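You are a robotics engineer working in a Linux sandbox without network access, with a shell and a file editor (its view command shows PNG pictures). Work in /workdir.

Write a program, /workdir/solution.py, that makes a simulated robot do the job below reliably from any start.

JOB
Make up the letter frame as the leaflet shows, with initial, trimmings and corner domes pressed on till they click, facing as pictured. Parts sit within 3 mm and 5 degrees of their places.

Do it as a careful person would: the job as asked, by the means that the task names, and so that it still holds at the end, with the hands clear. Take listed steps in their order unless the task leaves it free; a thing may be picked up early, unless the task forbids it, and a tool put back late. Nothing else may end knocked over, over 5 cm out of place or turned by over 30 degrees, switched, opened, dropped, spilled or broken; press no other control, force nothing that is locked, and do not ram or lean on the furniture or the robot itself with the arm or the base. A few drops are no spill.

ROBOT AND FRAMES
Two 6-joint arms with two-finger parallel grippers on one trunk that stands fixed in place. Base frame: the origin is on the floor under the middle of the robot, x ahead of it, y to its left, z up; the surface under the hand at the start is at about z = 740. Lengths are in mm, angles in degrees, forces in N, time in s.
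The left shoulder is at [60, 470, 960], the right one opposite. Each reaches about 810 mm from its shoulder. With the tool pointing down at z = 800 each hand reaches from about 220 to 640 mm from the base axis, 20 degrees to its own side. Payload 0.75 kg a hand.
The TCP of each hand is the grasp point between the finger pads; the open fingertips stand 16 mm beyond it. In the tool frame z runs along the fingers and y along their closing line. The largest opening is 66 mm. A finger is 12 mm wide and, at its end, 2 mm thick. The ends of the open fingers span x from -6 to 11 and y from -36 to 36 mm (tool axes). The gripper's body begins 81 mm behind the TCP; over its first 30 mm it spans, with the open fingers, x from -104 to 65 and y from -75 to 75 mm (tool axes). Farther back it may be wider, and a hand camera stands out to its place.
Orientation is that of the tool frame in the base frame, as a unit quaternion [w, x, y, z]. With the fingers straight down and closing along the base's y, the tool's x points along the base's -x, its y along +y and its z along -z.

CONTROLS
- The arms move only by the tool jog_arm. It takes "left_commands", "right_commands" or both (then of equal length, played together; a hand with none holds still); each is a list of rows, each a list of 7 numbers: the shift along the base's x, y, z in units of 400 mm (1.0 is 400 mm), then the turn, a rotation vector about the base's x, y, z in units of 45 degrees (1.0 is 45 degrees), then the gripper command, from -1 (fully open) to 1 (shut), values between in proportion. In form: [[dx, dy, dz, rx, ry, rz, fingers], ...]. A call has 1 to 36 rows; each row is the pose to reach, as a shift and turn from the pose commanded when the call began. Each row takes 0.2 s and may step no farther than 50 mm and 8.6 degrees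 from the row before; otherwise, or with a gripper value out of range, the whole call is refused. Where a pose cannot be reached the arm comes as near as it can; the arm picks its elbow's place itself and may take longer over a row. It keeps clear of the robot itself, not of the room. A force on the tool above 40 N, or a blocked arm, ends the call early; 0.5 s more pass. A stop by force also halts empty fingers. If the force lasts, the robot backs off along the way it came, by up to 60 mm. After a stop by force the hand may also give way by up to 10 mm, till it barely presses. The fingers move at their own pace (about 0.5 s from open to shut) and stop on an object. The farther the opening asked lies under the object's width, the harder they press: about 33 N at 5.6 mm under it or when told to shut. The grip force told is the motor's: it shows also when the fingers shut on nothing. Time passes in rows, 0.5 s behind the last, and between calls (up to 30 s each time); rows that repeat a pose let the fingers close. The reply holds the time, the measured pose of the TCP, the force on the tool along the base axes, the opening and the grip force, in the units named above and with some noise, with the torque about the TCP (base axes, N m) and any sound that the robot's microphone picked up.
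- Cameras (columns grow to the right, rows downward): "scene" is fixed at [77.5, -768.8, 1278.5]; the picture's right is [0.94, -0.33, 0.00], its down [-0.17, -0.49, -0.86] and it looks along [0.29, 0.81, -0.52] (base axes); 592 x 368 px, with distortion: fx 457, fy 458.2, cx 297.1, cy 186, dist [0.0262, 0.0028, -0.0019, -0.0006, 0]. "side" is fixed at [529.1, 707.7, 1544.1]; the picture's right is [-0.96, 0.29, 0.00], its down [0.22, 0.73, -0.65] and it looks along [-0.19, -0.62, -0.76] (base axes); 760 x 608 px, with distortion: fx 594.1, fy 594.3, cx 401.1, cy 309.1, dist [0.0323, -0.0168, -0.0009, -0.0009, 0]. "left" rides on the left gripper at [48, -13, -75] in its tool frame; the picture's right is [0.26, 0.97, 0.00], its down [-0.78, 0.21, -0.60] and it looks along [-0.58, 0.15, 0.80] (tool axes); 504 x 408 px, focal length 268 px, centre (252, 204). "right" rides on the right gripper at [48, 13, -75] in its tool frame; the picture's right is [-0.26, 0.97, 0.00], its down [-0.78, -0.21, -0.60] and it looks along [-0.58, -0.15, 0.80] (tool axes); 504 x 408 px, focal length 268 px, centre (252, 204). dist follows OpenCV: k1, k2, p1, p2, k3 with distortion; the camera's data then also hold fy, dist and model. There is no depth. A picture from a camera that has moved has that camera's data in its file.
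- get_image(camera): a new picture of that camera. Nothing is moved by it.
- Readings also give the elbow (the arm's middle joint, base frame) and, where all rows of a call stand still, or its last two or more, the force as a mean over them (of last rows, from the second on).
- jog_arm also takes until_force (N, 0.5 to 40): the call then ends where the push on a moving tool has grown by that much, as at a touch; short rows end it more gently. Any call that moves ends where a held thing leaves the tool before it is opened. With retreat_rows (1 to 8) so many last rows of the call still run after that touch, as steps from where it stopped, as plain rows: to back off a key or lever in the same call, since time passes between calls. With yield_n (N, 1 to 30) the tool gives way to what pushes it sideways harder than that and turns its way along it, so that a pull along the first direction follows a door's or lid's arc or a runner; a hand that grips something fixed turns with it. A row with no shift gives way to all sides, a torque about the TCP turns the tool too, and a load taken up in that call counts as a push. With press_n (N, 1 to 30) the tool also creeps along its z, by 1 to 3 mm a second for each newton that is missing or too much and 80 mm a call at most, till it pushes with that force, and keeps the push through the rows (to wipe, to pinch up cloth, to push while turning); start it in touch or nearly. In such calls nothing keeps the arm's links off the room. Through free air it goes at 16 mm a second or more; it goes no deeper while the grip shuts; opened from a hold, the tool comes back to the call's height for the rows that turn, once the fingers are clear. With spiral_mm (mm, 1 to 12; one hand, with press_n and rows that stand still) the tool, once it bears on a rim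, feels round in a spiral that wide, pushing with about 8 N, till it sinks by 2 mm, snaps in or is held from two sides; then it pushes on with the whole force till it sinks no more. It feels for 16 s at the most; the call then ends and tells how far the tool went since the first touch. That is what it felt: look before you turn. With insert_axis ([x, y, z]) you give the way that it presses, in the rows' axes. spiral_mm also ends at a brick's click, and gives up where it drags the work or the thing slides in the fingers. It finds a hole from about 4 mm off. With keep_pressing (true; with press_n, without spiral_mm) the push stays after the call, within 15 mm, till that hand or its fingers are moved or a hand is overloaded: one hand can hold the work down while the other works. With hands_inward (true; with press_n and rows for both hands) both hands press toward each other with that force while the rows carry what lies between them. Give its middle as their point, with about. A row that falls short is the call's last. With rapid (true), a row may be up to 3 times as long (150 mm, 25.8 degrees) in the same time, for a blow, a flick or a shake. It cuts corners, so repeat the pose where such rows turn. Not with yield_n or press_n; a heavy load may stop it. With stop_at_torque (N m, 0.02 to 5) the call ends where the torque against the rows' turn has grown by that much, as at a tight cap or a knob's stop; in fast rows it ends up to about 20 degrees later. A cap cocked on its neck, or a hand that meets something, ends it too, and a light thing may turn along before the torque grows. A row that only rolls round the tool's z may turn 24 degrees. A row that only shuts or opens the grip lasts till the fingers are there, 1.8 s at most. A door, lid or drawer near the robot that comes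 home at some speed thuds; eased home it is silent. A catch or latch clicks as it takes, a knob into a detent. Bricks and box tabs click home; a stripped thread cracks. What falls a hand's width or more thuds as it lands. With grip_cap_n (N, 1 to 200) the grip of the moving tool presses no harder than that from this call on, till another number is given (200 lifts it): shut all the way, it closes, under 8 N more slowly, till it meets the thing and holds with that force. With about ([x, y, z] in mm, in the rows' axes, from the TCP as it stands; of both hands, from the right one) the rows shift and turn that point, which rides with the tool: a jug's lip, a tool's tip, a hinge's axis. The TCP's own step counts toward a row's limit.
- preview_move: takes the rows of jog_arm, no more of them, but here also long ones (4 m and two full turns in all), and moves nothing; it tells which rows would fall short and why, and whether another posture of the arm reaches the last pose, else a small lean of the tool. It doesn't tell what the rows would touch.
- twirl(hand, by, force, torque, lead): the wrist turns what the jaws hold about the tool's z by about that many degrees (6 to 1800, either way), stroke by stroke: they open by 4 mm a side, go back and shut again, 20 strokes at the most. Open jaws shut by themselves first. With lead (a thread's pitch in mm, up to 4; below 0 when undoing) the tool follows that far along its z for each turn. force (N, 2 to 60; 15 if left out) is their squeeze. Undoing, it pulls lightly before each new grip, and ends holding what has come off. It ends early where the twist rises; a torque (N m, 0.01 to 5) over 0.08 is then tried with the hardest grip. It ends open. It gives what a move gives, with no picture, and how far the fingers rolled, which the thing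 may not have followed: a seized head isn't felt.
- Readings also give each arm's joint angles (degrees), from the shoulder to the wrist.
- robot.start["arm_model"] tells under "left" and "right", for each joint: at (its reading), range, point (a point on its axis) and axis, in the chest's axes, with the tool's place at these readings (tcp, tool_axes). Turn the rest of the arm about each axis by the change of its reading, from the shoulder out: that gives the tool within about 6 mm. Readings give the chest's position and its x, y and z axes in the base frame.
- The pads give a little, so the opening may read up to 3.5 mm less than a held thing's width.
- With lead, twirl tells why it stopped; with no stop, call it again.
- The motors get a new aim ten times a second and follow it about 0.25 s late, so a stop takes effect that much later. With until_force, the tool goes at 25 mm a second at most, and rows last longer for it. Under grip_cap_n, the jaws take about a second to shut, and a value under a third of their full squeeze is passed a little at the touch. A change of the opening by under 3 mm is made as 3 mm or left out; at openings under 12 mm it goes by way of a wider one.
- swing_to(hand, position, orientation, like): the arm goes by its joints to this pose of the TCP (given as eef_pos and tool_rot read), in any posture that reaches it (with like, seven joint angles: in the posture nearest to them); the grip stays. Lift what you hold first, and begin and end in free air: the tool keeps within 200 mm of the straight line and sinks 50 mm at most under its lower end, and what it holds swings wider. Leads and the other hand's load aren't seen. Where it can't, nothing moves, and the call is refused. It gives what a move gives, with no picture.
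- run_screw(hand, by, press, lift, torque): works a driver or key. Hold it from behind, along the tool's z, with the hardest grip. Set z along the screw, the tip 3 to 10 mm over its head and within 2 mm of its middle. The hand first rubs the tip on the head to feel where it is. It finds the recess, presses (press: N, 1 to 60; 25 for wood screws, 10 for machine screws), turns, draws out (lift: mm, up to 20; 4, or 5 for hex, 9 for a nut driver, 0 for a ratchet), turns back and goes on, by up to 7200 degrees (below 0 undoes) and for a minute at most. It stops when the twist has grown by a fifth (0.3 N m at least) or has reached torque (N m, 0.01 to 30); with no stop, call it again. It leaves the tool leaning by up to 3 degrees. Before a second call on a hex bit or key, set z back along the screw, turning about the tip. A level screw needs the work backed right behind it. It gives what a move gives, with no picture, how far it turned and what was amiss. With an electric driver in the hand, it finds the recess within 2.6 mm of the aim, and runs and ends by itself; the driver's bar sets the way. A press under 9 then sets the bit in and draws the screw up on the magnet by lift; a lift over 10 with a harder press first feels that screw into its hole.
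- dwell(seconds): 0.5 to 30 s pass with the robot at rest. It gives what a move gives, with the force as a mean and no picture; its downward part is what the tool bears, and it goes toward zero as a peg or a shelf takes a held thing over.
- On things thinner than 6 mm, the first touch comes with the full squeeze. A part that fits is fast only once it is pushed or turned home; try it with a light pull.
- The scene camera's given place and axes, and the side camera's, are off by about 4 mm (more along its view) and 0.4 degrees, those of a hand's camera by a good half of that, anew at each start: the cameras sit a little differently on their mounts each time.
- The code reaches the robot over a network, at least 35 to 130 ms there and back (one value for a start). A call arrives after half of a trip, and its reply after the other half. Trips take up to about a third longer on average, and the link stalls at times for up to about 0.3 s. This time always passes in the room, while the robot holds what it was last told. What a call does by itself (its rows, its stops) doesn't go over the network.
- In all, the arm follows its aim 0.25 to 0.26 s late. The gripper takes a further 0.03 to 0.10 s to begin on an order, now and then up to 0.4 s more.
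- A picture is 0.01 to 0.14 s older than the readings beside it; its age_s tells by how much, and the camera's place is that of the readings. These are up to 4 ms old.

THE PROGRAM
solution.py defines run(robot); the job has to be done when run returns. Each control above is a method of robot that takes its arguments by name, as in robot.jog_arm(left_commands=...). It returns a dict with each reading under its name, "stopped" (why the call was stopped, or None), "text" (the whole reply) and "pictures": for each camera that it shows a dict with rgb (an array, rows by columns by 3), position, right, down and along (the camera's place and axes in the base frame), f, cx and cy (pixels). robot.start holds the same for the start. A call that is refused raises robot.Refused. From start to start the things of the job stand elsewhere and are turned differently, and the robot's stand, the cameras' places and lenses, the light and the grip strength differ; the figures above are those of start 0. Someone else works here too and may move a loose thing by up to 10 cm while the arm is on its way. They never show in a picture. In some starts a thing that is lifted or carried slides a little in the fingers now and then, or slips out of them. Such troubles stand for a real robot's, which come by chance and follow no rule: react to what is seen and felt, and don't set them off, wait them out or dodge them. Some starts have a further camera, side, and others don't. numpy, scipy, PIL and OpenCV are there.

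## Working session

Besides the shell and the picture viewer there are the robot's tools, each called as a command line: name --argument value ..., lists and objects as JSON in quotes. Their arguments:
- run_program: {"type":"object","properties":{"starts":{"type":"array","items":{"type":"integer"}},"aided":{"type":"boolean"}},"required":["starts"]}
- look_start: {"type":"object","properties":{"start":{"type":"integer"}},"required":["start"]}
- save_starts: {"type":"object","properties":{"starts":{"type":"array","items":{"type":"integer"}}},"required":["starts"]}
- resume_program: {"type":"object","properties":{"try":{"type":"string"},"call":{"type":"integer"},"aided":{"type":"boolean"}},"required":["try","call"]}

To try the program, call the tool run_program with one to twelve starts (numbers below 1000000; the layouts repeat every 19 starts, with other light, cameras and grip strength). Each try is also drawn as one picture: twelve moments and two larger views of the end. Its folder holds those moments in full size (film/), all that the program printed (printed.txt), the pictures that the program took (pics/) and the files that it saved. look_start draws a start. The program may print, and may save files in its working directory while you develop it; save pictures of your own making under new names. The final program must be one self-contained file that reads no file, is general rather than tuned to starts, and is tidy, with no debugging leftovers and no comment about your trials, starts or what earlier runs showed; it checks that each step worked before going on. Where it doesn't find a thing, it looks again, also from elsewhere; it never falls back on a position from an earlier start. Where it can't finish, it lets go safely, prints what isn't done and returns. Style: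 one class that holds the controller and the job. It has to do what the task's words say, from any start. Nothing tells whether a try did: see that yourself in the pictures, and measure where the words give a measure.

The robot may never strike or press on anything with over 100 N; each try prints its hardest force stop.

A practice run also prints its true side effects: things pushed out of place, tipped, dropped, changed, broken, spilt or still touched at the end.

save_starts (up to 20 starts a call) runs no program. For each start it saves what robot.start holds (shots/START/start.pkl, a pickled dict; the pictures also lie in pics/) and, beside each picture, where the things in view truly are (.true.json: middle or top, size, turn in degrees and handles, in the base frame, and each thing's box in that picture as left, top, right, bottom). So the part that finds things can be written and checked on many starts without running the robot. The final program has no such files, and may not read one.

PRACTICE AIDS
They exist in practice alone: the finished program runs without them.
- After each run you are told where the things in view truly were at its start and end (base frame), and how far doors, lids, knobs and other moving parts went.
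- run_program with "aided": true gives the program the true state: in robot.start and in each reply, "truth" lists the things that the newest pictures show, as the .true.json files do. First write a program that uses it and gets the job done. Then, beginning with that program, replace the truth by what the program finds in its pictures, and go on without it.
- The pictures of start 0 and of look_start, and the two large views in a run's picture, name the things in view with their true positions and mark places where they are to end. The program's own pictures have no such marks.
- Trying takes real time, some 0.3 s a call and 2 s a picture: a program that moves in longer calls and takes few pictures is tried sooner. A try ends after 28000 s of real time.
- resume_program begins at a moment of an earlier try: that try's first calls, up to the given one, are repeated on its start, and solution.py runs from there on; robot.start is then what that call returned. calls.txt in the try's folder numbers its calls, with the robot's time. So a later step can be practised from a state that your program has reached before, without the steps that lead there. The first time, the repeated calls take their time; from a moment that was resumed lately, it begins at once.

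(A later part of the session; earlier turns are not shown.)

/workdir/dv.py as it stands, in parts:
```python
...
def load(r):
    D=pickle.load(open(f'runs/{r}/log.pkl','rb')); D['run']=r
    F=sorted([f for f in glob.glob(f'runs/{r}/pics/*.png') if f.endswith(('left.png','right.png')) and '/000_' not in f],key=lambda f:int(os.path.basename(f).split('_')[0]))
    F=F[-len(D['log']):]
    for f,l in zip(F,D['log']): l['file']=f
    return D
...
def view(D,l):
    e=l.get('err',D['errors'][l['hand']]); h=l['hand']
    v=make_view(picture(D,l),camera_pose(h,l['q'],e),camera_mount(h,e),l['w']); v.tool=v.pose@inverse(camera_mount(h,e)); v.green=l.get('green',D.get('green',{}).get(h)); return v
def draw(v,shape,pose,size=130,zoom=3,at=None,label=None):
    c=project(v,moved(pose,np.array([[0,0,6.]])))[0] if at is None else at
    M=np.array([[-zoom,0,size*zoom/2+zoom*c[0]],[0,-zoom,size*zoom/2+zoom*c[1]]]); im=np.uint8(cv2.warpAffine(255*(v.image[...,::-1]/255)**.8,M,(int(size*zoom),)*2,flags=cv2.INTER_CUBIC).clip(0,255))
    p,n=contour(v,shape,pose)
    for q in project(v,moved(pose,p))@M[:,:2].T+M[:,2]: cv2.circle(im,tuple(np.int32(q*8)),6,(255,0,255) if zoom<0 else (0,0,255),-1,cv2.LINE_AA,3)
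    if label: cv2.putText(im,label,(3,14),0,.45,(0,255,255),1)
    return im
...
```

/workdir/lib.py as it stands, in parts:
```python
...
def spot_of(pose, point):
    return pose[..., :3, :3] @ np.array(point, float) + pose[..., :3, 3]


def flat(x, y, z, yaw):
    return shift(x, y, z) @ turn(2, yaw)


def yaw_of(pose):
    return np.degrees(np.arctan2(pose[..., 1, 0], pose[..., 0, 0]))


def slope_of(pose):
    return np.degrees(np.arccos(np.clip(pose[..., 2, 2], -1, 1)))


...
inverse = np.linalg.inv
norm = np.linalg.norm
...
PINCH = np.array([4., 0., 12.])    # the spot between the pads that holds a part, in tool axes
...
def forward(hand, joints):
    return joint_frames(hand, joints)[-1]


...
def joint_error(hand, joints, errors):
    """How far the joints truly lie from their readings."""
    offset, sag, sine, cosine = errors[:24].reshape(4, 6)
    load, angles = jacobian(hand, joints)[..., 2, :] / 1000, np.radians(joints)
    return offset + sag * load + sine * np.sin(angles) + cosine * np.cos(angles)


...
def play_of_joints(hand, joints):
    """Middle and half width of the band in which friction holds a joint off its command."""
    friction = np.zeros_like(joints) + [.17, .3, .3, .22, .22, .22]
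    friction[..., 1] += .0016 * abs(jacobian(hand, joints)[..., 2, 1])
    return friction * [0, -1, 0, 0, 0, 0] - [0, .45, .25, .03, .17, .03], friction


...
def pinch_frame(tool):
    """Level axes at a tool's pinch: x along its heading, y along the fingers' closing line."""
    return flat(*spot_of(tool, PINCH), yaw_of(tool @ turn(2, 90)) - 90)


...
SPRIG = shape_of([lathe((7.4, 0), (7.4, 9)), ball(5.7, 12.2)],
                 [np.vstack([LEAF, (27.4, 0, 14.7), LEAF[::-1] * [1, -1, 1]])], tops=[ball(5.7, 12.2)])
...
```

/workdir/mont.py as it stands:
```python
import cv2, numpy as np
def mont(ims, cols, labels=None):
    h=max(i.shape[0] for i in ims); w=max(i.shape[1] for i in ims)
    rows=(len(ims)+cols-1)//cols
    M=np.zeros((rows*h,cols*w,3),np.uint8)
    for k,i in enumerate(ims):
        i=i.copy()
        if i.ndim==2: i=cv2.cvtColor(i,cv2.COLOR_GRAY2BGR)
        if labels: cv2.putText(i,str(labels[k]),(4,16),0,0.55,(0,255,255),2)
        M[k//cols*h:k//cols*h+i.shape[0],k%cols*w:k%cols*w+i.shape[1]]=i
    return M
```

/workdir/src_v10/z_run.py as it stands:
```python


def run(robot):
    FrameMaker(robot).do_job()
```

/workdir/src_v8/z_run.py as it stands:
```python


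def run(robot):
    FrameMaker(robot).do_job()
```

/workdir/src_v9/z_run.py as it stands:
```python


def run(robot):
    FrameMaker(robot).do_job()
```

```bash
cd /workdir; cat > t144.py <<'E'
from dv import *
D=load('051_start410'); L={l['n']:l for l in D['log']}; e=D['errors']['right']
part=flat(659.5,-216.1,744.1,-37.5)
for n,names,h,tgt,aim,q,ft,t,held,tag in D['moves']:
    if 1118<n<1150:
        T=forward(h,q+joint_error(h,q,e)); P=inverse(part)@T
        print(n,names[:2],'pinch',spot_of(P,PINCH).round(1),'head %.0f tilt %.0f'%(yaw_of(pinch_frame(P)),180-slope_of(P)),'aim',aim.round(1),'q',q[:3].round(1),round(ft[2]))
ims=[draw(view(D,L[n]),SPRIG,part,200,2.4) for n in sorted(L) if 1118<n<1155]
cv2.imwrite('v.png',mont(ims,3))
E
python3 t144.py | cut -c1-170; for r in runs/051*; do grep -H -E '^[0-9]+ felt (-[4-9]|[5-9]\.|[1-9][0-9])' $r/trace.txt | cut -c6-70; done; grep -h -c 'slipped' runs/051*/trace.txt | tr '\n' ' '; grep -H -E 'STOP|thud' runs/051*/trace.txt | cut -c6-120
```

```text
1119 ['travel', 'pick_up'] pinch [-3.8  4.3 57.7] head 10 tilt 41 aim [ 33.4  59.5  48.4 -41.   56.7  76.3] q [33.4 60.1 47.8] 1
1122 ['glide', 'lower_onto'] pinch [-5.  -0.1 15.2] head 10 tilt 40 aim [ 33.3  63.8  47.1 -42.1  55.   78.3] q [33.4 64.2 47.8] 2
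1123 ['glide', 'lower_onto'] pinch [-4.7  0.2 10. ] head 10 tilt 40 aim [ 33.2  64.7  46.1 -41.6  55.6  77.7] q [33.3 65.2 46.5] 1
1124 ['nudge', 'lower_onto'] pinch [-4.8 -1.3  6. ] head 10 tilt 40 aim [ 33.3  65.1  46.4 -41.9  55.3  77.9] q [33.3 65.6 46.5] 4
1125 ['push', 'bear_down'] pinch [-4.5 -1.3  5.9] head 10 tilt 40 aim [ 33.3  65.5  46.6 -41.6  55.4  77.9] q [33.3 65.7 46.4] 5
1126 ['bear_down', 'bear_down'] pinch [-4.2  0.   6.5] head 10 tilt 40 aim [ 33.3  64.7  46.2 -42.1  55.3  77.9] q [33.3 65.8 46.2] 1
1127 ['glide', 'grip'] pinch [-5.2  0.8  6.4] head 10 tilt 40 aim [ 33.5  62.1  47.4 -42.5  54.6  78.8] q [33.5 65.7 46.5] -4
1128 ['nudge', 'settle'] pinch [-3.6 -2.1  7.1] head 10 tilt 40 aim [ 33.2  61.8  47.9 -42.2  54.8  78.6] q [33.2 65.2 47.2] -5
1129 ['nudge', 'settle'] pinch [-6.9  0.3  7.8] head 10 tilt 40 aim [ 33.6  64.5  47.2 -42.2  54.8  78.6] q [33.6 65.2 47.2] 2
1130 ['nudge', 'settle'] pinch [-3.2 -1.8  7. ] head 10 tilt 40 aim [ 33.1  64.6  47.5 -42.2  54.8  78.6] q [33.2 65.3 47.2] 2
1131 ['nudge', 'settle'] pinch [-8.4  0.1  6.6] head 10 tilt 40 aim [ 33.6  63.3  47.5 -42.2  54.8  78.6] q [33.7 65.3 47.1] -1
1132 ['nudge', 'settle'] pinch [-3.3 -2.5  6.3] head 10 tilt 40 aim [ 33.   64.6  47.  -42.2  54.8  78.6] q [33.1 65.3 47.2] 3
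1133 ['nudge', 'settle'] pinch [-7.5 -0.2  7.1] head 10 tilt 40 aim [ 33.5  61.9  47.3 -42.2  54.8  78.6] q [33.6 65.3 47.1] -3
1134 ['nudge', 'settle'] pinch [-2.3 -2.9  7.2] head 9 tilt 40 aim [ 33.   64.7  46.8 -42.2  54.8  78.6] q [33.1 65.3 47.1] 3
1135 ['nudge', 'settle'] pinch [-6.7  0.8  7. ] head 10 tilt 40 aim [ 33.6  64.8  46.6 -42.2  54.8  78.6] q [33.6 65.5 46.8] 3
1136 ['nudge', 'settle'] pinch [-3.2 -1.   7.5] head 10 tilt 40 aim [ 33.1  62.   47.4 -42.2  54.8  78.6] q [33.2 65.4 46.8] -4
1137 ['nudge', 'settle'] pinch [-6.3 -0.1  7.8] head 10 tilt 40 aim [ 33.5  61.9  47.6 -42.2  54.8  78.6] q [33.6 65.4 46.8] -2
1138 ['nudge', 'settle'] pinch [-3.2 -1.1  6.8] head 10 tilt 40 aim [ 33.1  64.7  47.3 -42.2  54.8  78.6] q [33.2 65.4 46.9] 1
1139 ['nudge', 'settle'] pinch [-6.8 -0.   6.1] head 10 tilt 40 aim [ 33.6  61.9  47.8 -42.2  54.8  78.6] q [33.6 65.4 47.1] -4
1140 ['nudge', 'settle'] pinch [-4.3 -0.9  8.5] head 10 tilt 40 aim [ 33.1  61.8  47.5 -42.2  54.8  78.6] q [33.3 65.1 47.4] -5
1145 ['set_fingers', 'grip'] pinch [-4.2 -1.6 10.4] head 10 tilt 40 aim [ 33.1  61.8  47.5 -42.2  54.8  78.6] q [33.3 64.8 47.3] -3
1148 ['let_go', 'grip'] pinch [-3.4 -0.4 11.9] head 10 tilt 40 aim [ 33.1  61.8  47.5 -42.2  54.8  78.6] q [33.2 64.8 47.2] -4
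1149 ['glide', 'rise'] pinch [-3.6  0.1 46.4] head 9 tilt 40 aim [ 33.2  57.8  48.1 -40.4  57.5  75.8] q [33.2 61.1 47.6] -5
0 0 0 0 0 0 0 0 0 0 0 0 
```

View /workdir/v.png

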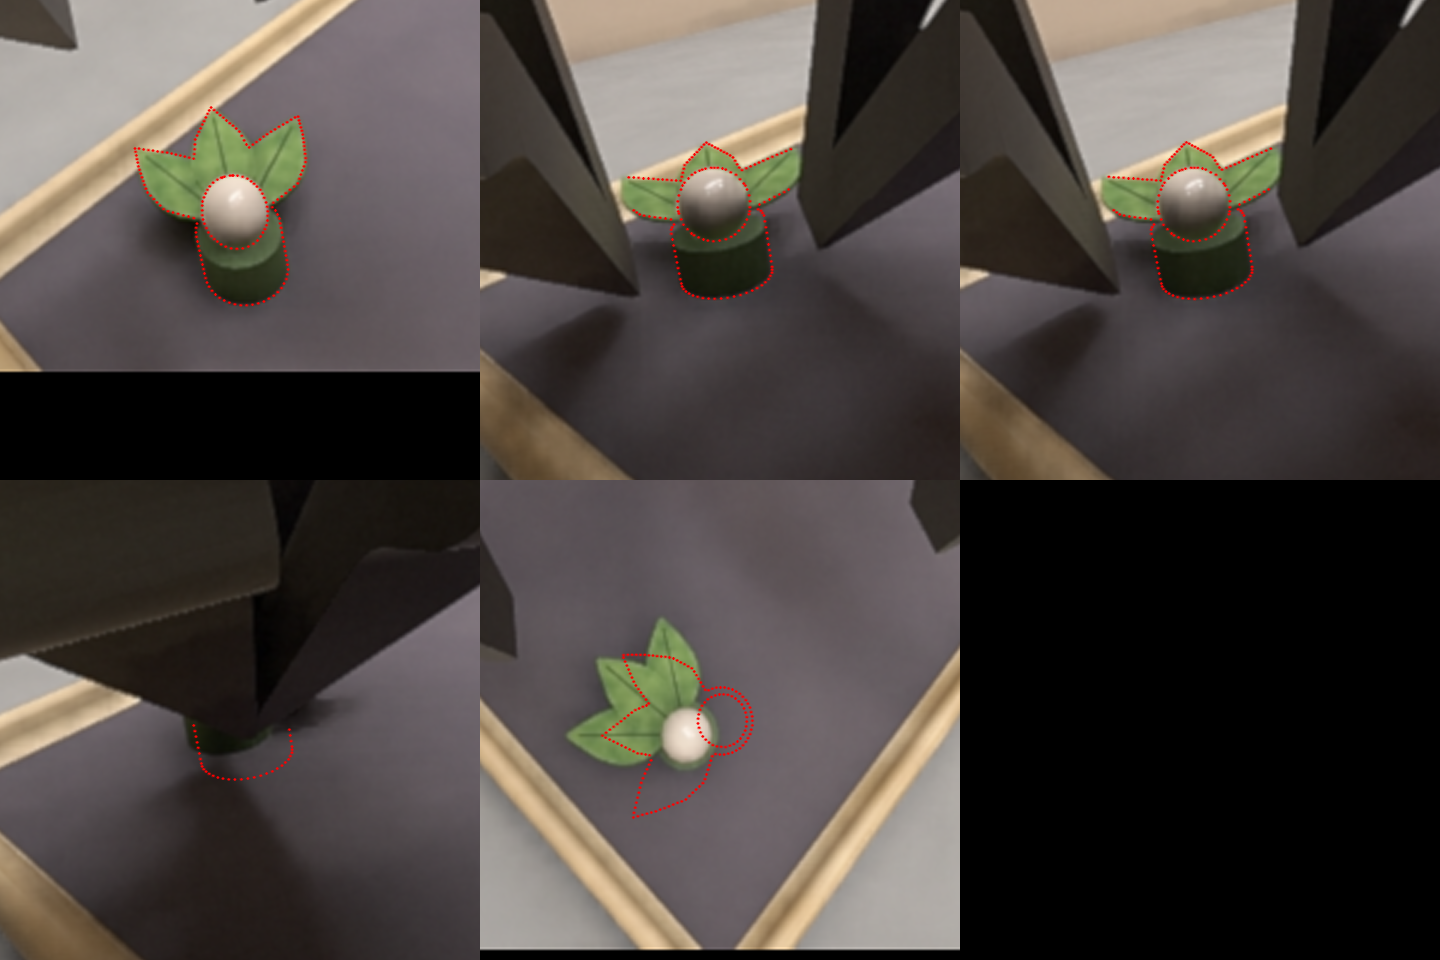

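```bash
cd /workdir; cat > t145.py <<'E'
from dv import *
from collections import Counter,defaultdict
N=defaultdict(list); creep=[]; EX=defaultdict(lambda:[[],[],[]])
for d in sorted(glob.glob('runs/051*')):
    D=pickle.load(open(d+'/log.pkl','rb')); M=D['moves']; run=0
    P=lambda m: spot_of(forward(m[2],m[5]),PINCH)
    for i,m in enumerate(M):
        if m[1][:2]==['nudge','settle']:
            run+=1; who=m[1][2]
            p=M[i-1]; dc=m[4]-p[4]; dq=m[5]-p[5]; w=play_of_joints(m[2],m[4])[1]
            for j in range(3):
                if run>1 and dc[j]*(p[4]-M[i-2][4])[j]<0 and abs(dc[j])>2*w[j]: EX[d[14:]+m[2][0]][j].append(((dq[j]-(dc[j]-2*w[j]*np.sign(dc[j])))*np.sign(dc[j])))
        else:
            if run: N[who].append(run)
            run=0
        if m[1][:2]==['set_fingers','grip']:
            p=M[i-1]; mid,w=play_of_joints(p[2],p[4]); creep.append((d[14:],m[0],m[9],*(P(m)-P(p)),((p[5]-p[4]+mid)/w)[1]))
for k,v in N.items(): print(k,len(v),np.bincount(v))
C=np.array([c[3:] for c in creep]); print(len(C))
for lo,hi in ((-9,-.4),(-.4,.4),(.4,9)):
    s=(C[:,3]>lo)&(C[:,3]<hi); print(lo,hi,s.sum(),'dz',np.percentile(C[s,2],[1,10,50,90,99]),'xy',np.percentile(norm(C[s,:2],axis=1),[50,90,99]))
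for k,v in EX.items(): print(k,[(len(x),round(float(np.median(x)),2),round(float(np.std(x)),2)) if x else None for x in v])
E
python3 t145.py | cut -c1-190
```

```text
lower_onto 789 [  0 145 138 137 103  88  56  45  25  11  22   4   4   3   4   0   4]
grip 297 [ 0 95 71 56 38 18  6  4  4  3  1  0  0  1]
314
-9 -0.4 91 dz [-1.63 -1.06 -0.23  0.23  0.91] xy [1.   1.59 3.01]
-0.4 0.4 88 dz [-0.81 -0.31  0.41  1.35  2.53] xy [1.28 2.09 2.98]
0.4 9 135 dz [-0.05  0.38  0.88  2.1   3.78] xy [0.85 1.76 3.14]
392r [(120, 0.09, 0.08), (2, -0.19, 0.02), (101, 0.14, 0.35)]
392l [(34, 0.07, 0.07), None, (13, 0.13, 0.48)]
393r [(56, -0.02, 0.09), (4, -0.09, 0.16), (61, -0.07, 0.24)]
393l [(11, 0.06, 0.11), (1, 0.03, 0.0), (7, 0.13, 0.09)]
394l [(77, 0.12, 0.1), (2, -0.02, 0.04), (51, 0.04, 0.3)]
394r [(130, 0.12, 0.1), (15, -0.0, 0.2), (75, 0.02, 0.32)]
395l [(69, 0.09, 0.09), (3, 0.15, 0.07), (49, -0.04, 0.37)]
395r [(63, 0.06, 0.09), (16, 0.12, 0.18), (59, 0.02, 0.3)]
396r [(79, 0.07, 0.08), (8, 0.04, 0.1), (57, -0.05, 0.23)]
396l [(16, 0.02, 0.05), (3, -0.13, 0.06), (24, 0.16, 0.31)]
397l [(51, 0.04, 0.08), (5, -0.07, 0.07), (91, 0.1, 0.25)]
397r [(14, 0.01, 0.05), (3, 0.0, 0.09), (29, -0.03, 0.17)]
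398l [(70, 0.08, 0.08), (18, -0.04, 0.15), (96, 0.21, 0.33)]
398r [(149, 0.13, 0.09), (9, -0.05, 0.17), (86, 0.14, 0.34)]
402l [(41, 0.06, 0.11), (1, -0.14, 0.0), (32, 0.0, 0.21)]
402r [(36, 0.05, 0.08), (3, -0.1, 0.03), (43, 0.02, 0.34)]
403l [(97, 0.1, 0.08), (2, -0.13, 0.01), (55, 0.11, 0.24)]
403r [(45, 0.04, 0.07), (1, -0.01, 0.0), (38, 0.02, 0.26)]
404r [(76, -0.01, 0.08), (10, -0.11, 0.14), (76, -0.01, 0.27)]
404l [(55, 0.14, 0.1), (4, 0.06, 0.27), (28, -0.04, 0.43)]
405r [(59, 0.07, 0.09), (6, -0.07, 0.1), (41, -0.04, 0.3)]
405l [(59, 0.11, 0.09), (6, -0.09, 0.15), (35, -0.02, 0.25)]
410l [(45, 0.05, 0.08), (10, 0.0, 0.15), (39, -0.01, 0.31)]
410r [(192, 0.14, 0.09), (10, -0.08, 0.04), (73, -0.04, 0.25)]
```

```bash
cd /workdir; ls; wc -l src/*.py; cat mk.sh
```

```text
askews.pkl
ba.pkl
ba.py
base.py
beads.pkl
boards.pkl
cal0.pkl
cases.pkl
charts.pkl
dry.py
dv.py
e1.py
e2.py
e3.py
e4.py
e5.py
e6.py
ed.py
errs.pkl
final_v10.py
fly.pkl
geo.py
inst.py
k.pkl
kin.py
lib.py
lib_old.py
mk.sh
mock.py
mock.txt
mont.py
o0.txt
o1.txt
p1.py
p1.txt
p2.txt
pics
placed.pkl
plans.py
r66.pkl
raw.py
recal.py
replay.py
resume.py
resume2.py
resume3.py
rows.pkl
runs
sheet.py
shots
shp.py
shp0.pkl
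shp1.pkl
shp2.pkl
shp2.py
shp3.pkl
solution.py
src
src_v1
src_v10
src_v2
src_v3
src_v4
src_v5
src_v6
src_v7
src_v8
src_v9
st.py
start0
strip.py
t.png
t1.py
t10.py
t100.py
t101.py
t102.py
t103.py
t104.py
t105.py
t106.py
t107.py
t108.py
t109.py
t11.py
t110.py
t111.py
t112.py
t113.py
t114.py
t115.py
t116.py
t117.py
t118.py
t119.py
t12.py
t120.py
t121.py
t122.py
t123.py
t124.py
t125.py
t13.py
t130.py
t131.py
t132.py
t133.py
t134.py
t135.py
t136.py
t137.py
t138.py
t139.py
t14.py
t140.py
t141.py
t142.py
t143.py
t144.py
t145.py
t15.py
t16.py
t17.py
t18.py
t19.py
t2.py
t20.py
t21.py
t22.py
t23.py
t24.py
t25.py
t26.py
t27.py
t3.py
t30.py
t31.py
t32.py
t33.py
t34.py
t35.py
t36.py
t37.py
t38.py
t39.py
t4.py
t40.py
t41.py
t42.py
t43.py
t44.py
t45.py
t46.py
t47.py
t5.py
t50.py
t51.py
t52.py
t53.py
t54.py
t6.py
t60.py
t61.py
t62.py
t63.py
t64.py
t65.py
t66.py
t67.py
t68.py
t69.py
t7.py
t70.py
t71.py
t72.py
t73.py
t8.py
t80.py
t81.py
t82.py
t83.py
t84.py
t85.py
t86.py
t87.py
t88.py
t89.py
t9.py
t90.py
t91.py
t92.py
t93.py
t94.py
t95.py
t96.py
t97.py
t98.py
t99.py
tq.py
tr.py
tru.py
v
v.png
v0.png
v1.png
why.py
x_few.py
x_one.py
x_sus.py
x_top.py
x_twist.py
   214 src/a_head.py
   268 src/b_kit.py
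   399 src/c_vision.py
   357 src/d_motion.py
    79 src/dev.py
    29 src/e10.py
     4 src/e11.py
     5 src/e12.py
    23 src/e13.py
    39 src/e14.py
    16 src/e15.py
    15 src/e16.py
    20 src/e17.py
    17 src/e18.py
     5 src/e19.py
    34 src/e7.py
     8 src/e8.py
    17 src/e9.py
   665 src/e_job.py
    95 src/x0.py
    55 src/x1.py
     4 src/z_run.py
  2368 total
#!/bin/bash
# mk.sh [experiment]: builds solution.py
cd /workdir/src
if [ -z "$1" ]; then cat a_head.py b_kit.py c_vision.py d_motion.py e_job.py z_run.py > ../solution.py
else cat a_head.py b_kit.py c_vision.py d_motion.py $(ls e_job.py 2>/dev/null) dev.py $1 > ../solution.py; fi
cat a_head.py b_kit.py c_vision.py d_motion.py $(ls e_job.py 2>/dev/null) > ../lib.py
```

```bash
cd /workdir; cat src/a_head.py src/d_motion.py
```

```text
"""Makes up the rose letter frame with two soft arms and their hand cameras.

The arms are first calibrated on the pegs of the board. Each part is then found by its colour,
measured by fitting its outline, gripped, measured again in the fingers, set on its peg and
pressed home. Lengths are in mm, angles in degrees, forces in N; poses are 4 x 4 matrices.
"""
from itertools import product
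from types import SimpleNamespace as Record

import cv2
import numpy as np
from scipy.optimize import least_squares
from scipy.spatial import ConvexHull
from scipy.spatial.transform import Rotation


# ---------------------------------------------------------------- geometry

def turn(axis, degrees):
    """Pose(s) turned about the x, y or z axis (0, 1, 2)."""
    angle = np.radians(degrees)
    pose = np.broadcast_to(np.eye(4), np.shape(angle) + (4, 4)).copy()
    i, j = (axis + 1) % 3, (axis + 2) % 3
    pose[..., i, i] = pose[..., j, j] = np.cos(angle)
    pose[..., j, i], pose[..., i, j] = np.sin(angle), -np.sin(angle)
    return pose


def shift(x=0., y=0., z=0.):
    """Pose(s) moved without a turn."""
    offset = np.stack(np.broadcast_arrays(x, y, z), -1)
    pose = np.broadcast_to(np.eye(4), offset.shape[:-1] + (4, 4)).copy()
    pose[..., :3, 3] = offset
    return pose


def screw(step):
    """Pose from a shift and a rotation vector, six numbers in all."""
    pose = shift(*step[:3])
    pose[:3, :3] = cv2.Rodrigues(np.radians(np.array(step[3:], float)))[0]
    return pose


def rotation_between(start, end):
    """Rotation vector, in the outer axes, that turns one pose into the other."""
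    matrix = end[..., :3, :3] @ np.swapaxes(start[..., :3, :3], -1, -2)
    return Rotation.from_matrix(matrix).as_rotvec(degrees=True)


def moved(pose, points):
    return points @ np.swapaxes(pose[..., :3, :3], -1, -2) + pose[..., None, :3, 3]


def spot_of(pose, point):
    return pose[..., :3, :3] @ np.array(point, float) + pose[..., :3, 3]


def flat(x, y, z, yaw):
    return shift(x, y, z) @ turn(2, yaw)


def yaw_of(pose):
    return np.degrees(np.arctan2(pose[..., 1, 0], pose[..., 0, 0]))


def slope_of(pose):
    return np.degrees(np.arccos(np.clip(pose[..., 2, 2], -1, 1)))


def lowest_side(pose):
    """The way, about its own z axis, in which a sloping thing is lowest."""
    return np.degrees(np.arctan2(-pose[2, 1], -pose[2, 0]))


def wrapped(degrees, period=360):
    return (degrees + period / 2) % period - period / 2


inverse = np.linalg.inv
norm = np.linalg.norm


# ---------------------------------------------------------------- the robot

HANDS = ('left', 'right')
SIDE = {'left': 1, 'right': -1}
SHOULDER = {'left': np.array([60., 470, 960]), 'right': np.array([60., -470, 960])}
JOINT_SIGNS = {'left': np.array([-1, 1, 1, -1, 1, -1]), 'right': np.ones(6)}
ELBOW_OFFSET, LINK, WRIST_TO_TCP = 59.55, 300., 199.7
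STIFFNESS = np.array([6e3, 6e3, 7e3, 2e3, 2e3, 2e3])    # N mm for each degree of lag
FULL_OPENING = 66.
JOINT_CEILING = np.array([175, 69.9, 178, 175, 126, 175])
TOUCH_GIVE = .2    # how far the fingertips seem to sink into what they touch
PINCH = np.array([4., 0., 12.])    # the spot between the pads that holds a part, in tool axes
OPEN_TIPS = np.array([[3.3, 33, 16.5], [3.3, -33, 16.5]])
FINGER_ROOT = [(-9, 0, -40.5), (22.7, 14, -40.5), (22.7, 18.6, -40.5), (-9, 18.6, -40.5)]
FINGER_IN_VIEW = [np.array(FINGER_ROOT + corners) for corners in (    # blade and carriage; y counts from the pad
    list(product((-1.6, 8.2), (0, 1.5), [16.5])),
    [(-12, 0, -66), (-10, 30, -42), (31.5, 30, -42), (31.5, 30, -62), (24, 14, -62)])]
CAMERA_MOUNT = {hand: shift(48, -13 * SIDE[hand], -75) @ turn(2, 90 - 15 * SIDE[hand])
                @ turn(0, -36.47) for hand in HANDS}
# Spread of an arm's unknowns: each joint's offset, sag and run-out; the camera's shift and turn.
ERROR_SPREAD = np.repeat([3., 3., .6, 2.2, 5., .3], [6, 6, 12, 2, 1, 3])


def joint_frames(hand, joints):
    """Frames of the six joints and, last, of the tool."""
    waist = shift(*SHOULDER[hand]) @ turn(2, joints[..., 0])
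    upper = waist @ turn(1, joints[..., 1])
    fore = upper @ shift(ELBOW_OFFSET, 0, LINK) @ turn(1, joints[..., 2])
    roll = fore @ shift(z=LINK) @ turn(2, joints[..., 3])
    wrist = roll @ turn(1, joints[..., 4])
    spin = wrist @ turn(2, joints[..., 5])
    return waist, upper, fore, roll, wrist, spin, spin @ shift(z=WRIST_TO_TCP)


def forward(hand, joints):
    return joint_frames(hand, joints)[-1]


def jacobian(hand, joints, point=(0, 0, 0)):
    """Shift (per radian) and turn of a tool point with each joint."""
    *frames, tool = joint_frames(hand, joints)
    tip = spot_of(tool, point)
    axes = [frame[..., :3, axis] for frame, axis in zip(frames, (2, 1, 1, 2, 1, 2))]
    return np.stack([np.concatenate([np.cross(axis, tip - frame[..., :3, 3]), axis], -1)
                     for frame, axis in zip(frames, axes)], -1)


def arm_joints(hand, wrist):
    """Waist, shoulder and elbow for a place of the wrist; a stretched arm if out of reach."""
    x, y, z = np.moveaxis(wrist - SHOULDER[hand], -1, 0)
    upper, radius = np.hypot(LINK, ELBOW_OFFSET), np.hypot(x, y)
    span = np.clip(np.hypot(radius, z), 10, upper + LINK - 1e-3)
    line = np.arctan2(radius, z)
    shoulder = line - np.arccos((upper ** 2 + span ** 2 - LINK ** 2) / (2 * upper * span))
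    shoulder = shoulder - np.arctan2(ELBOW_OFFSET, LINK)
    forearm = line + np.arccos((LINK ** 2 + span ** 2 - upper ** 2) / (2 * LINK * span))
    return np.degrees(np.stack([np.arctan2(y, x), shoulder, forearm - shoulder], -1))


def backward(hand, pose):
    arm = arm_joints(hand, pose[..., :3, 3] - WRIST_TO_TCP * pose[..., :3, 2])
    rest = turn(1, -arm[..., 1] - arm[..., 2]) @ turn(2, -arm[..., 0]) @ pose
    wrist = [np.arctan2(rest[..., 1, 2], rest[..., 0, 2]), np.radians(slope_of(rest)),
             np.arctan2(rest[..., 2, 1], -rest[..., 2, 0])]
    return np.concatenate([arm, np.degrees(np.stack(wrist, -1))], -1)


def joint_error(hand, joints, errors):
    """How far the joints truly lie from their readings."""
    offset, sag, sine, cosine = errors[:24].reshape(4, 6)
    load, angles = jacobian(hand, joints)[..., 2, :] / 1000, np.radians(joints)
    return offset + sag * load + sine * np.sin(angles) + cosine * np.cos(angles)


def camera_mount(hand, errors):
    return CAMERA_MOUNT[hand] @ screw(errors[24:])


def camera_pose(hand, joints, errors):
    return forward(hand, joints + joint_error(hand, joints, errors)) @ camera_mount(hand, errors)


def play_of_joints(hand, joints):
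    """Middle and half width of the band in which friction holds a joint off its command."""
    friction = np.zeros_like(joints) + [.17, .3, .3, .22, .22, .22]
    friction[..., 1] += .0016 * abs(jacobian(hand, joints)[..., 2, 1])
    return friction * [0, -1, 0, 0, 0, 0] - [0, .45, .25, .03, .17, .03], friction


def strain(joints):
    """Cost of a posture; over 100 it is past a joint's limit or has a straight wrist."""
    value = np.concatenate([joints[..., [1]], -joints[..., [2, 4]], abs(joints[..., 3:])], -1)
    easy, limit = np.array([[54, -40, -36, 110, 105, 140], [68.5, -17, -14, 155, 121, 167]])
    share = np.maximum(value - easy, 0) / (limit - easy)
    return (2 * share ** 2 + np.where(share < 1.09, 6 * share ** 12, 100 * share)).sum(-1)


def pointing(heading, tilt):
    """Tool pose about the pinch: fingers tilted from straight down toward a heading."""
    return turn(2, heading) @ turn(1, 180 - np.asarray(tilt, float)) @ shift(*-PINCH)


def pinch_frame(tool):
    """Level axes at a tool's pinch: x along its heading, y along the fingers' closing line."""
    return flat(*spot_of(tool, PINCH), yaw_of(tool @ turn(2, 90)) - 90)


def tip_drop(tilt):
    """How far the lowest corner of the fingertips lies under the pinch."""
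    return 4.5 * np.cos(np.radians(tilt)) + np.sin(np.radians(tilt)) * np.where(tilt > 0, 4.2, -5.6)


def finger_points(opening, side):
    """Points on one finger, from its tip up to its carriage, in tool axes."""
    depths = np.array([0, 4, 9, 15, 22, 30, 42, 57.])
    blade = [(8.2 + .255 * d - across * (9.8 + .385 * d), opening / 2 + out * (1.5 + .3 * d), 16.5 - d)
             for d, across, out in product(depths, (0, .5, 1), (0, 1))]
    carriage = list(product((-10, 31.5), opening / 2 + np.array([0, 15, 30]), (-42, -62)))
    return np.array(blade + carriage) * [1, side, 1]


def hand_points(hand, opening):
    """Points on the fingers, the gripper's body, the block on its back and the camera."""
    body = [*product((-34, 34), (-75, -38, 0, 38, 75), (-81, -111)), *product((-104, -70), (-32, 32), (-95, -140))]
    camera = [(x, y - 13 * SIDE[hand], z) for x, z in ((55, -69), (65, -83), (41, -80)) for y in (-11, 0, 11)]
    return np.vstack([finger_points(opening, 1), finger_points(opening, -1), body, camera])


def stand_gap(hand, joints):
    """How far the hand, going by its readings, stays off the robot's stand."""
    x, _, z = np.moveaxis(moved(forward(hand, joints), hand_points(hand, FULL_OPENING)) - [170, 0, 830], -1, 0)
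    return np.where((x > 0) & (z > 0), np.hypot(x, z), np.maximum(x, z)).min(-1)

class FrameMaker:
    """Drives both arms, keeps track of the parts and does the job."""

    TRIES = 12    # picks for one step

    def __init__(self, robot):
        self.robot = robot
        self.now = robot.start
        self.errors = {hand: np.zeros(30) for hand in HANDS}
        self.aim = {hand: self.readings(hand) for hand in HANDS}
        self.drag = {hand: np.zeros(6) for hand in HANDS}
        self.opening = {hand: FULL_OPENING for hand in HANDS}
        self.green = {hand: None for hand in HANDS}
        self.open_view = {}
        self.active = None
        self.board = flat(500, 0, BOARD_TOP, -90)
        self.tray = self.riser = None
        self.right_limit = -np.inf
        self.sightings = []
        self.fingertips = {}
        self.parts = [Record(kind=KINDS[name], pose=None, done=False, suspect=name == 'card', askew=False,
                             regrips=0, bad_grips=[]) for name, *_ in STEPS]
        self.doubts = []
        self.surveys = 0
        self.held = None
        self.clicked = False

    # ------------------------------------------------------------ moving the arms

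    def readings(self, hand):
        """The joint angles, sharpened with the reading of the tool's pose."""
        joints = np.array(self.now[f'{hand}_joint angles'])[[0, 1, 3, 4, 5, 6]] * JOINT_SIGNS[hand]
        read = shift(*self.now[f'{hand}_eef_pos'])
        read[:3, :3] = Rotation.from_quat(np.roll(self.now[f'{hand}_tool_rot'], -1)).as_matrix()
        pose, rates = forward(hand, joints), jacobian(hand, joints)
        rows = np.vstack([np.radians(rates[:3]) / .07, rates[3:] / .08, np.eye(6) / .05])
        gaps = np.r_[(read - pose)[:3, 3] / .07, rotation_between(pose, read) / .08, np.zeros(6)]
        return joints + np.linalg.lstsq(rows, gaps, rcond=None)[0]

    def tool(self, hand, joints=None):
        """Where the tool truly is now, or would be at these readings."""
        joints = self.readings(hand) if joints is None else joints
        return forward(hand, joints + joint_error(hand, joints, self.errors[hand]))

    def joints_for(self, hand, pose):
        """The readings at which the tool truly has this pose."""
        joints, errors = backward(hand, pose), self.errors[hand]
        return joints - joint_error(hand, joints - joint_error(hand, joints, errors), errors)

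    def note(self, reply):
        self.now = reply
        heard = ' '.join(line for line in reply['text'].splitlines() if line.startswith('heard'))
        self.clicked = 'snap' in heard or 'click' in heard or (self.clicked and 'pop' not in heard)

    def swing(self, hand, joints):
        """Sets the command outright; rows can only move it from where it stands."""
        pose = forward(hand, joints)
        quaternion = np.roll(Rotation.from_matrix(pose[:3, :3]).as_quat(), 1)
        like = np.insert(joints * JOINT_SIGNS[hand], 2, 0)
        self.note(self.robot.swing_to(hand=hand, position=pose[:3, 3].tolist(),
                                      orientation=quaternion.tolist(), like=like.tolist()))
        self.aim[hand] = np.array(joints, float)

    def play(self, hand, path, opening=None, **options):
        """Commands the joints along a path; raises if the robot stops on the way."""
        if opening is not None:
            self.opening[hand] = float(np.clip(opening, 0, FULL_OPENING))
        steps, last = [], self.aim[hand]
        for joints in np.minimum(path, JOINT_CEILING):
            before, after = forward(hand, last), forward(hand, joints)
            count = int(max(norm((after - before)[:3, 3]) / 40, norm(rotation_between(before, after)) / 7,
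                            abs(joints - last).max() / 7)) + 1
            steps.extend(np.linspace(last, joints, count + 1)[1:])
            last = joints
        for first in range(0, len(steps), 36):
            chunk = np.array(steps[first:first + 36])
            origin, poses = forward(hand, self.aim[hand]), forward(hand, chunk)
            rows = np.c_[(poses - origin)[:, :3, 3] / 400, rotation_between(origin, poses) / 45,
                         np.full(len(chunk), 1 - 2 * self.opening[hand] / FULL_OPENING)]
            self.note(self.robot.jog_arm(**{f'{hand}_commands': rows.tolist()}, **options))
            self.aim[hand] = chunk[-1]
            if self.now['stopped']:
                self.aim[hand] = self.readings(hand)
                raise InterruptedError(f"the {hand} arm was stopped: {self.now['stopped']}")

    def set_fingers(self, hand, opening, **options):
        self.play(hand, [self.aim[hand]] * 6, opening, **options)

    def floor_for_travel(self, points):
        """Least height for a travelling hand: over the table, the robot's stand and the next kit."""
        stand = np.clip(2 * (215 - points[..., 0]), 0, 65)
        neighbour = np.clip(2 * (self.right_limit + 25 - points[..., 1]), 0, 50)
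        return self.board[2, 3] + CARRY_HEIGHT + np.maximum(stand, neighbour)

    def past_leaflet(self, points):
        """How far points lie beyond a plane in front of the leaflet, which leans back."""
        return points[..., 0] - self.board[0, 3] - 115 - .47 * (points[..., 2] - self.board[2, 3] + 8)

    def travel(self, hand, pose, opening=None):
        """Goes by the joints to a pose in free air, lifted and drawn back wherever it must be."""
        if self.active not in (None, hand):
            self.park(self.active)
        self.active = hand
        start, end = self.readings(hand), self.joints_for(hand, pose)
        path = np.linspace(start, end, int(abs(end - start).max() / 3.5) + 2)
        points = hand_points(hand, FULL_OPENING)
        if self.held and self.held.hand == hand:
            points = np.vstack([points, moved(self.held.pose, self.held.part.kind.corners)])
        for _ in range(3):
            world = moved(self.tool(hand, path), points)
            detour = np.c_[-np.maximum(self.past_leaflet(world).max(1), 0), np.zeros(len(path)),
                           np.maximum((self.floor_for_travel(world) - world[..., 2]).max(1), 0)]
            path[:, :3] = arm_joints(hand, joint_frames(hand, path)[4][:, :3, 3] + detour)
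        path = np.vstack([path, end, end])
        self.play(hand, path + play_of_joints(hand, path)[0], opening)
        middle, width = play_of_joints(hand, end)
        if (abs(self.readings(hand) - end) > width + 1).any():
            self.swing(hand, end + middle)

    def glide(self, hand, pose, step=15, opening=None):
        """Goes straight to a pose nearby, leading each joint by its friction."""
        start, joints = self.tool(hand), self.readings(hand)
        offset, rotation = (pose - start)[:3, 3], rotation_between(start, pose)
        count = int(max(norm(offset) / step, norm(rotation) / 5)) + 1
        path = []
        for share in np.arange(1, count + 1) / count:
            between = screw(np.r_[0, 0, 0, rotation * share]) @ start
            between[:3, 3] = start[:3, 3] + offset * share
            target = self.joints_for(hand, between)
            self.drag[hand] = np.clip((target - joints) * count / .1, -1, 1)
            middle, width = play_of_joints(hand, target)
            lead = middle + self.drag[hand] * width
            path += [target + lead] if path else [joints + lead, target + lead]
            joints = target
        self.play(hand, path + path[-1:], opening)

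    def rise(self, hand, height, step=8):
        self.glide(hand, shift(z=height) @ self.tool(hand), step)

    def nudge(self, hand, step):
        """Turns joints by a small step, first taking up the friction of those that reverse."""
        drag, width = np.sign(step), play_of_joints(hand, self.aim[hand])[1]
        self.play(hand, [self.aim[hand] + step + (drag - self.drag[hand]) * width] * 2)
        self.drag[hand] = drag

    def settle(self, hand, point, goal, tolerance, headroom=0):
        """Brings a tool point to a goal or, with headroom, on to the shoulder's arc above it."""
        start = self.aim[hand]
        for tries in range(16):
            rates = np.radians(jacobian(hand, self.readings(hand), point)[:3, :3])
            level = rates - np.outer(rates[:, 1], rates[2] / rates[2, 1])
            gap = goal - spot_of(self.tool(hand), point)
            aside = norm(gap - rates[:, 1] * gap[2] / rates[2, 1])
            slack = 1 + tries / 8
            there = aside < slack * tolerance and (headroom or abs(gap[2]) < slack * .7)
            if there or abs(self.aim[hand] - start).max() > 4:
                break
            step = np.clip(np.linalg.solve(rates, gap), -2, 2)
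            step[norm(level * step, axis=0) < .6 * tolerance] = 0
            climb = gap[2] - rates[2, 2] * step[2]
            if headroom:
                climb = climb + headroom + 1.5 if -climb < headroom else 0
            step[1] = climb / rates[2, 1] if abs(climb) > .5 else 0
            self.nudge(hand, np.r_[.85 * step, 0, 0, 0])

    def lower_onto(self, hand, pose, point):
        """Brings the tool down to a pose with one of its points exactly in place; the shoulder goes last."""
        goal = spot_of(pose, point)
        outward = (goal - SHOULDER[hand])[:2]
        self.glide(hand, shift(z=9) @ pose, 8)
        self.glide(hand, shift(*1.5 * outward / norm(outward), 5) @ pose, 4)
        self.settle(hand, point, goal, .4, headroom=2)
        rate = np.radians(jacobian(hand, self.readings(hand), point)[2, 1])
        self.nudge(hand, np.array([0, (goal - spot_of(self.tool(hand), point))[2] / rate, 0, 0, 0, 0]))

    def lean_out(self, hand, joints, point, shoulder):
        """Joints that keep a tool point in place with less of the shoulder, by tilting the tool, if there are any."""
        wanted = self.tool(hand, joints)

        def gaps(others):
            pose = self.tool(hand, np.insert(others, 1, shoulder))
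            return np.r_[spot_of(pose - wanted, point), .03 * rotation_between(wanted, pose)]

        lowest = np.array([-np.inf, 0, -np.inf, 5, -np.inf])
        fit = least_squares(gaps, np.maximum(np.delete(joints, 1), lowest + 1), bounds=(lowest, np.inf))
        return np.insert(fit.x, 1, shoulder) if norm(fit.fun) < (.15 if self.held else .35) else None

    def bear_down(self, hand, point, forces, floor, pivots=(), depth=0):
        """Pushes a tool point straight down with each force in turn, following what gives way.

        A force is given with the height that the point must have come under before it is used.
        If it sticks after sinking by a depth, the tool sways about each pivot in turn, for a second hole
        to find its peg. Ends at a click or at the floor, eases off, and gives the height that was reached.
        """
        rest, top = self.aim[hand], spot_of(self.tool(hand), point)[2]
        rates = jacobian(hand, self.readings(hand), point)
        down = np.degrees(np.linalg.solve(rates, [0, 0, -1, 0, 0, 0]))
        lead = (np.clip(down / .02, -1, 1) - self.drag[hand]) * play_of_joints(hand, rest)[1]

        def command(force):
            nonlocal rest
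            sunk = max(top - height, 0)
            joints, load = rest + down * sunk + lead * min(sunk / 3, 1), -force * rates[2] / STIFFNESS
            if force > 0 and (joints + load)[1] > JOINT_CEILING[1]:
                leaning = self.lean_out(hand, joints, point, JOINT_CEILING[1] - load[1])
                if leaning is None:
                    return command(force - 1)
                rest, joints = rest + leaning - joints, leaning
            return joints + load

        def push(force):
            nonlocal height
            moving = True
            while moving and not self.clicked and height > floor and self.now[f'{hand}_ft_force'][2] < 35:
                self.play(hand, [command(force)] * 2)
                before, height = height, spot_of(self.tool(hand), point)[2]
                moving = before - height > .6

        height = top
        for force, entry in forces:
            if height < entry:
                push(force)
        for pivot, angle in product(pivots, (2, -2, 3.5, -3.5)):
            if floor + 2.5 < height < top - depth + .5 and not self.clicked:
                spin = np.linalg.solve(jacobian(hand, self.readings(hand), pivot), [0, 0, 0, 0, 0, 1])
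                self.play(hand, command(6) + np.outer(angle * np.sin(np.linspace(0, np.pi, 14)), spin))
                height = spot_of(self.tool(hand), point)[2]
                push(6)
                self.trace('swayed', angle, height - floor)
        self.play(hand, [command(0), command(-4)])
        return height

    def park(self, hand):
        self.travel(hand, shift(290, 400 * SIDE[hand], 900) @ pointing(-10 * SIDE[hand], 0))
        self.active = None

    def look(self, hand):
        """A picture from the hand's camera, taken once the arm has come to rest."""
        for _ in range(8):
            before = self.readings(hand)
            self.note(self.robot.dwell(seconds=.5))
            if abs(self.readings(hand) - before).max() < .15:
                break
        picture = self.robot.get_image(camera=hand)['pictures'][hand]
        mount = camera_mount(hand, self.errors[hand])
        view = make_view(picture, self.tool(hand) @ mount, mount, self.now[f'{hand}_gripper_width'])
        view.green = self.green[hand]
        return view

    # ------------------------------------------------------------ calibration

    def find_board(self):
        """Finds the board roughly, with a fixed camera or else from above with a hand."""
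        found = []
        for camera in self.robot.start['pictures']:
            if camera not in HANDS:
                found.append(board_in(make_view(self.robot.get_image(camera=camera)['pictures'][camera])))
        for hand, x in product(HANDS, (440, 360, 500)):
            if found and min(misfit for misfit, _ in found) < .3:
                break
            self.travel(hand, shift(x, 100 * SIDE[hand], 950) @ pointing(-45 * SIDE[hand], 0))
            found.append(board_in(self.look(hand)))
            self.park(hand)
        misfit, board = min(found, key=lambda pair: pair[0])
        if misfit > 1:
            raise RuntimeError('the board was not found')
        self.board = board

    def calibration_poses(self, hand, view):
        """Poses that show many pegs, each as unlike those before it as can be; the highest first."""
        x, y, z, heading, tilt = np.array(list(product(
            range(-150, 31, 45), range(-60, 151, 42), (55, 100), range(-180, 180, 20), (0, 20, 40)))).T
        middle = self.board[:3, 3]
        poses = shift(middle[0] + x, middle[1] + y * SIDE[hand], middle[2] + z) @ pointing(heading, tilt)
        joints = backward(hand, poses)
        world = moved(poses, hand_points(hand, FULL_OPENING))
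        free = (self.past_leaflet(world).max(1) < -20) & (world[..., 2] > self.floor_for_travel(world)).all(1)
        cameras = Record(**{**vars(view), 'pose': poses @ CAMERA_MOUNT[hand]})
        pegs = moved(self.board, PEGS)
        rays = cameras.pose[:, None, :3, 3] - pegs
        shown = sample(cv2.erode(view.clear, np.ones((15, 15))), project(cameras, pegs)) > 0
        shown = (shown & (rays[..., 2] > .42 * norm(rays, axis=-1))).sum(1)
        usable = free & (strain(joints) < 2) & (shown >= 7)
        poses, joints = poses[usable], joints[usable] * [2, 2, 1, .7, 1, .7]
        chosen = np.argmax((shown + z / 20 - tilt / 10)[usable])
        distance = np.full(len(poses), np.inf)
        while distance[chosen] > 0:
            yield poses[chosen]
            distance = np.minimum(distance, norm(joints - joints[chosen], axis=1))
            chosen = distance.argmax()

    def calibrate(self, hand):
        """Learns an arm's joint errors and its camera's mount from pictures of the pegs."""
        self.open_view[hand], good, greens, views = self.look(hand), 0, [], []
        for tries, pose in enumerate(self.calibration_poses(hand, self.open_view[hand])):
            if good >= 12 or tries >= 26:
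                break
            self.travel(hand, pose)
            view = self.look(hand)
            views.append(view)
            numbers, pixels = match_pegs(view, self.board, 60 if good < 3 else 25)
            if len(set(numbers)) >= (5 if good else 7):
                self.sightings.append(Record(hand=hand, joints=self.readings(hand), numbers=numbers,
                                             pixels=pixels, focal=view.focal, centre=view.centre))
                self.adjust_calibration()
                good = sum(seen.hand == hand for seen in self.sightings)
                felt = project(view, moved(self.board, np.vstack([circle(30, 0), circle(60, 0)])))
                greens.extend(sample(view.image, felt)[sample(view.clear, felt) > 0])
        if good < 6:
            raise RuntimeError(f'the {hand} camera does not make out the pegs')
        self.green[hand] = np.median(greens, 0)
        for _ in range(2):
            self.fingertips[hand] = Record(pixels=fingertips_in(views, camera_mount(hand, self.errors[hand])),
                                           focal=view.focal, centre=view.centre)
            self.adjust_calibration()

    def adjust_calibration(self):
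        """Fits both arms and the board to all sightings; drops one that doesn't agree."""
        x, y, z = self.board[:3, 3]
        start = np.r_[self.errors['left'], self.errors['right'], x, y, z, yaw_of(self.board)]

        def misses(values):
            pegs, result = moved(flat(*values[60:]), PEGS), {}
            for hand, errors in zip(HANDS, values[:60].reshape(2, 30)):
                own = [index for index, seen in enumerate(self.sightings) if seen.hand == hand]
                joints = np.reshape([self.sightings[index].joints for index in own], (-1, 6))
                for index, pose in zip(own, camera_pose(hand, joints, errors)):
                    seen = self.sightings[index]
                    result[index] = project(Record(pose=pose, **vars(seen)), pegs[seen.numbers]) - seen.pixels
            return [result[index].ravel() for index in sorted(result)]

        def residuals(values, softness):
            miss = np.concatenate(misses(values)) / .35
            errors = dict(zip(HANDS, values[:60].reshape(2, 30)))
            tips = [project(Record(pose=camera_mount(hand, errors[hand]), **vars(seen)), OPEN_TIPS) - seen.pixels
                    for hand, seen in self.fingertips.items()]
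            return np.r_[miss / (1 + softness * miss ** 2) ** .25, np.ravel(tips) / .25,
                         values[:60] / np.tile(ERROR_SPREAD, 2), (values[62] - BOARD_TOP) / .3]

        values = least_squares(residuals, start, args=(0,), max_nfev=6).x
        values = least_squares(residuals, values, args=(.25,), max_nfev=12).x
        misfits = [np.percentile(abs(miss), 70) for miss in misses(values)]
        if max(misfits) > 2.5:
            del self.sightings[int(np.argmax(misfits))]
            values = least_squares(residuals, start, args=(.25,)).x if self.sightings else start
        self.errors = dict(zip(HANDS, values[:60].reshape(2, 30)))
        self.board = flat(*values[60:])

    def prepare(self):
        for hand in HANDS:
            pose = shift(290, 400 * SIDE[hand], 940) @ pointing(-10 * SIDE[hand], 0)
            self.swing(hand, backward(hand, pose))
        self.find_board()
        for hand in HANDS:
            self.calibrate(hand)
```

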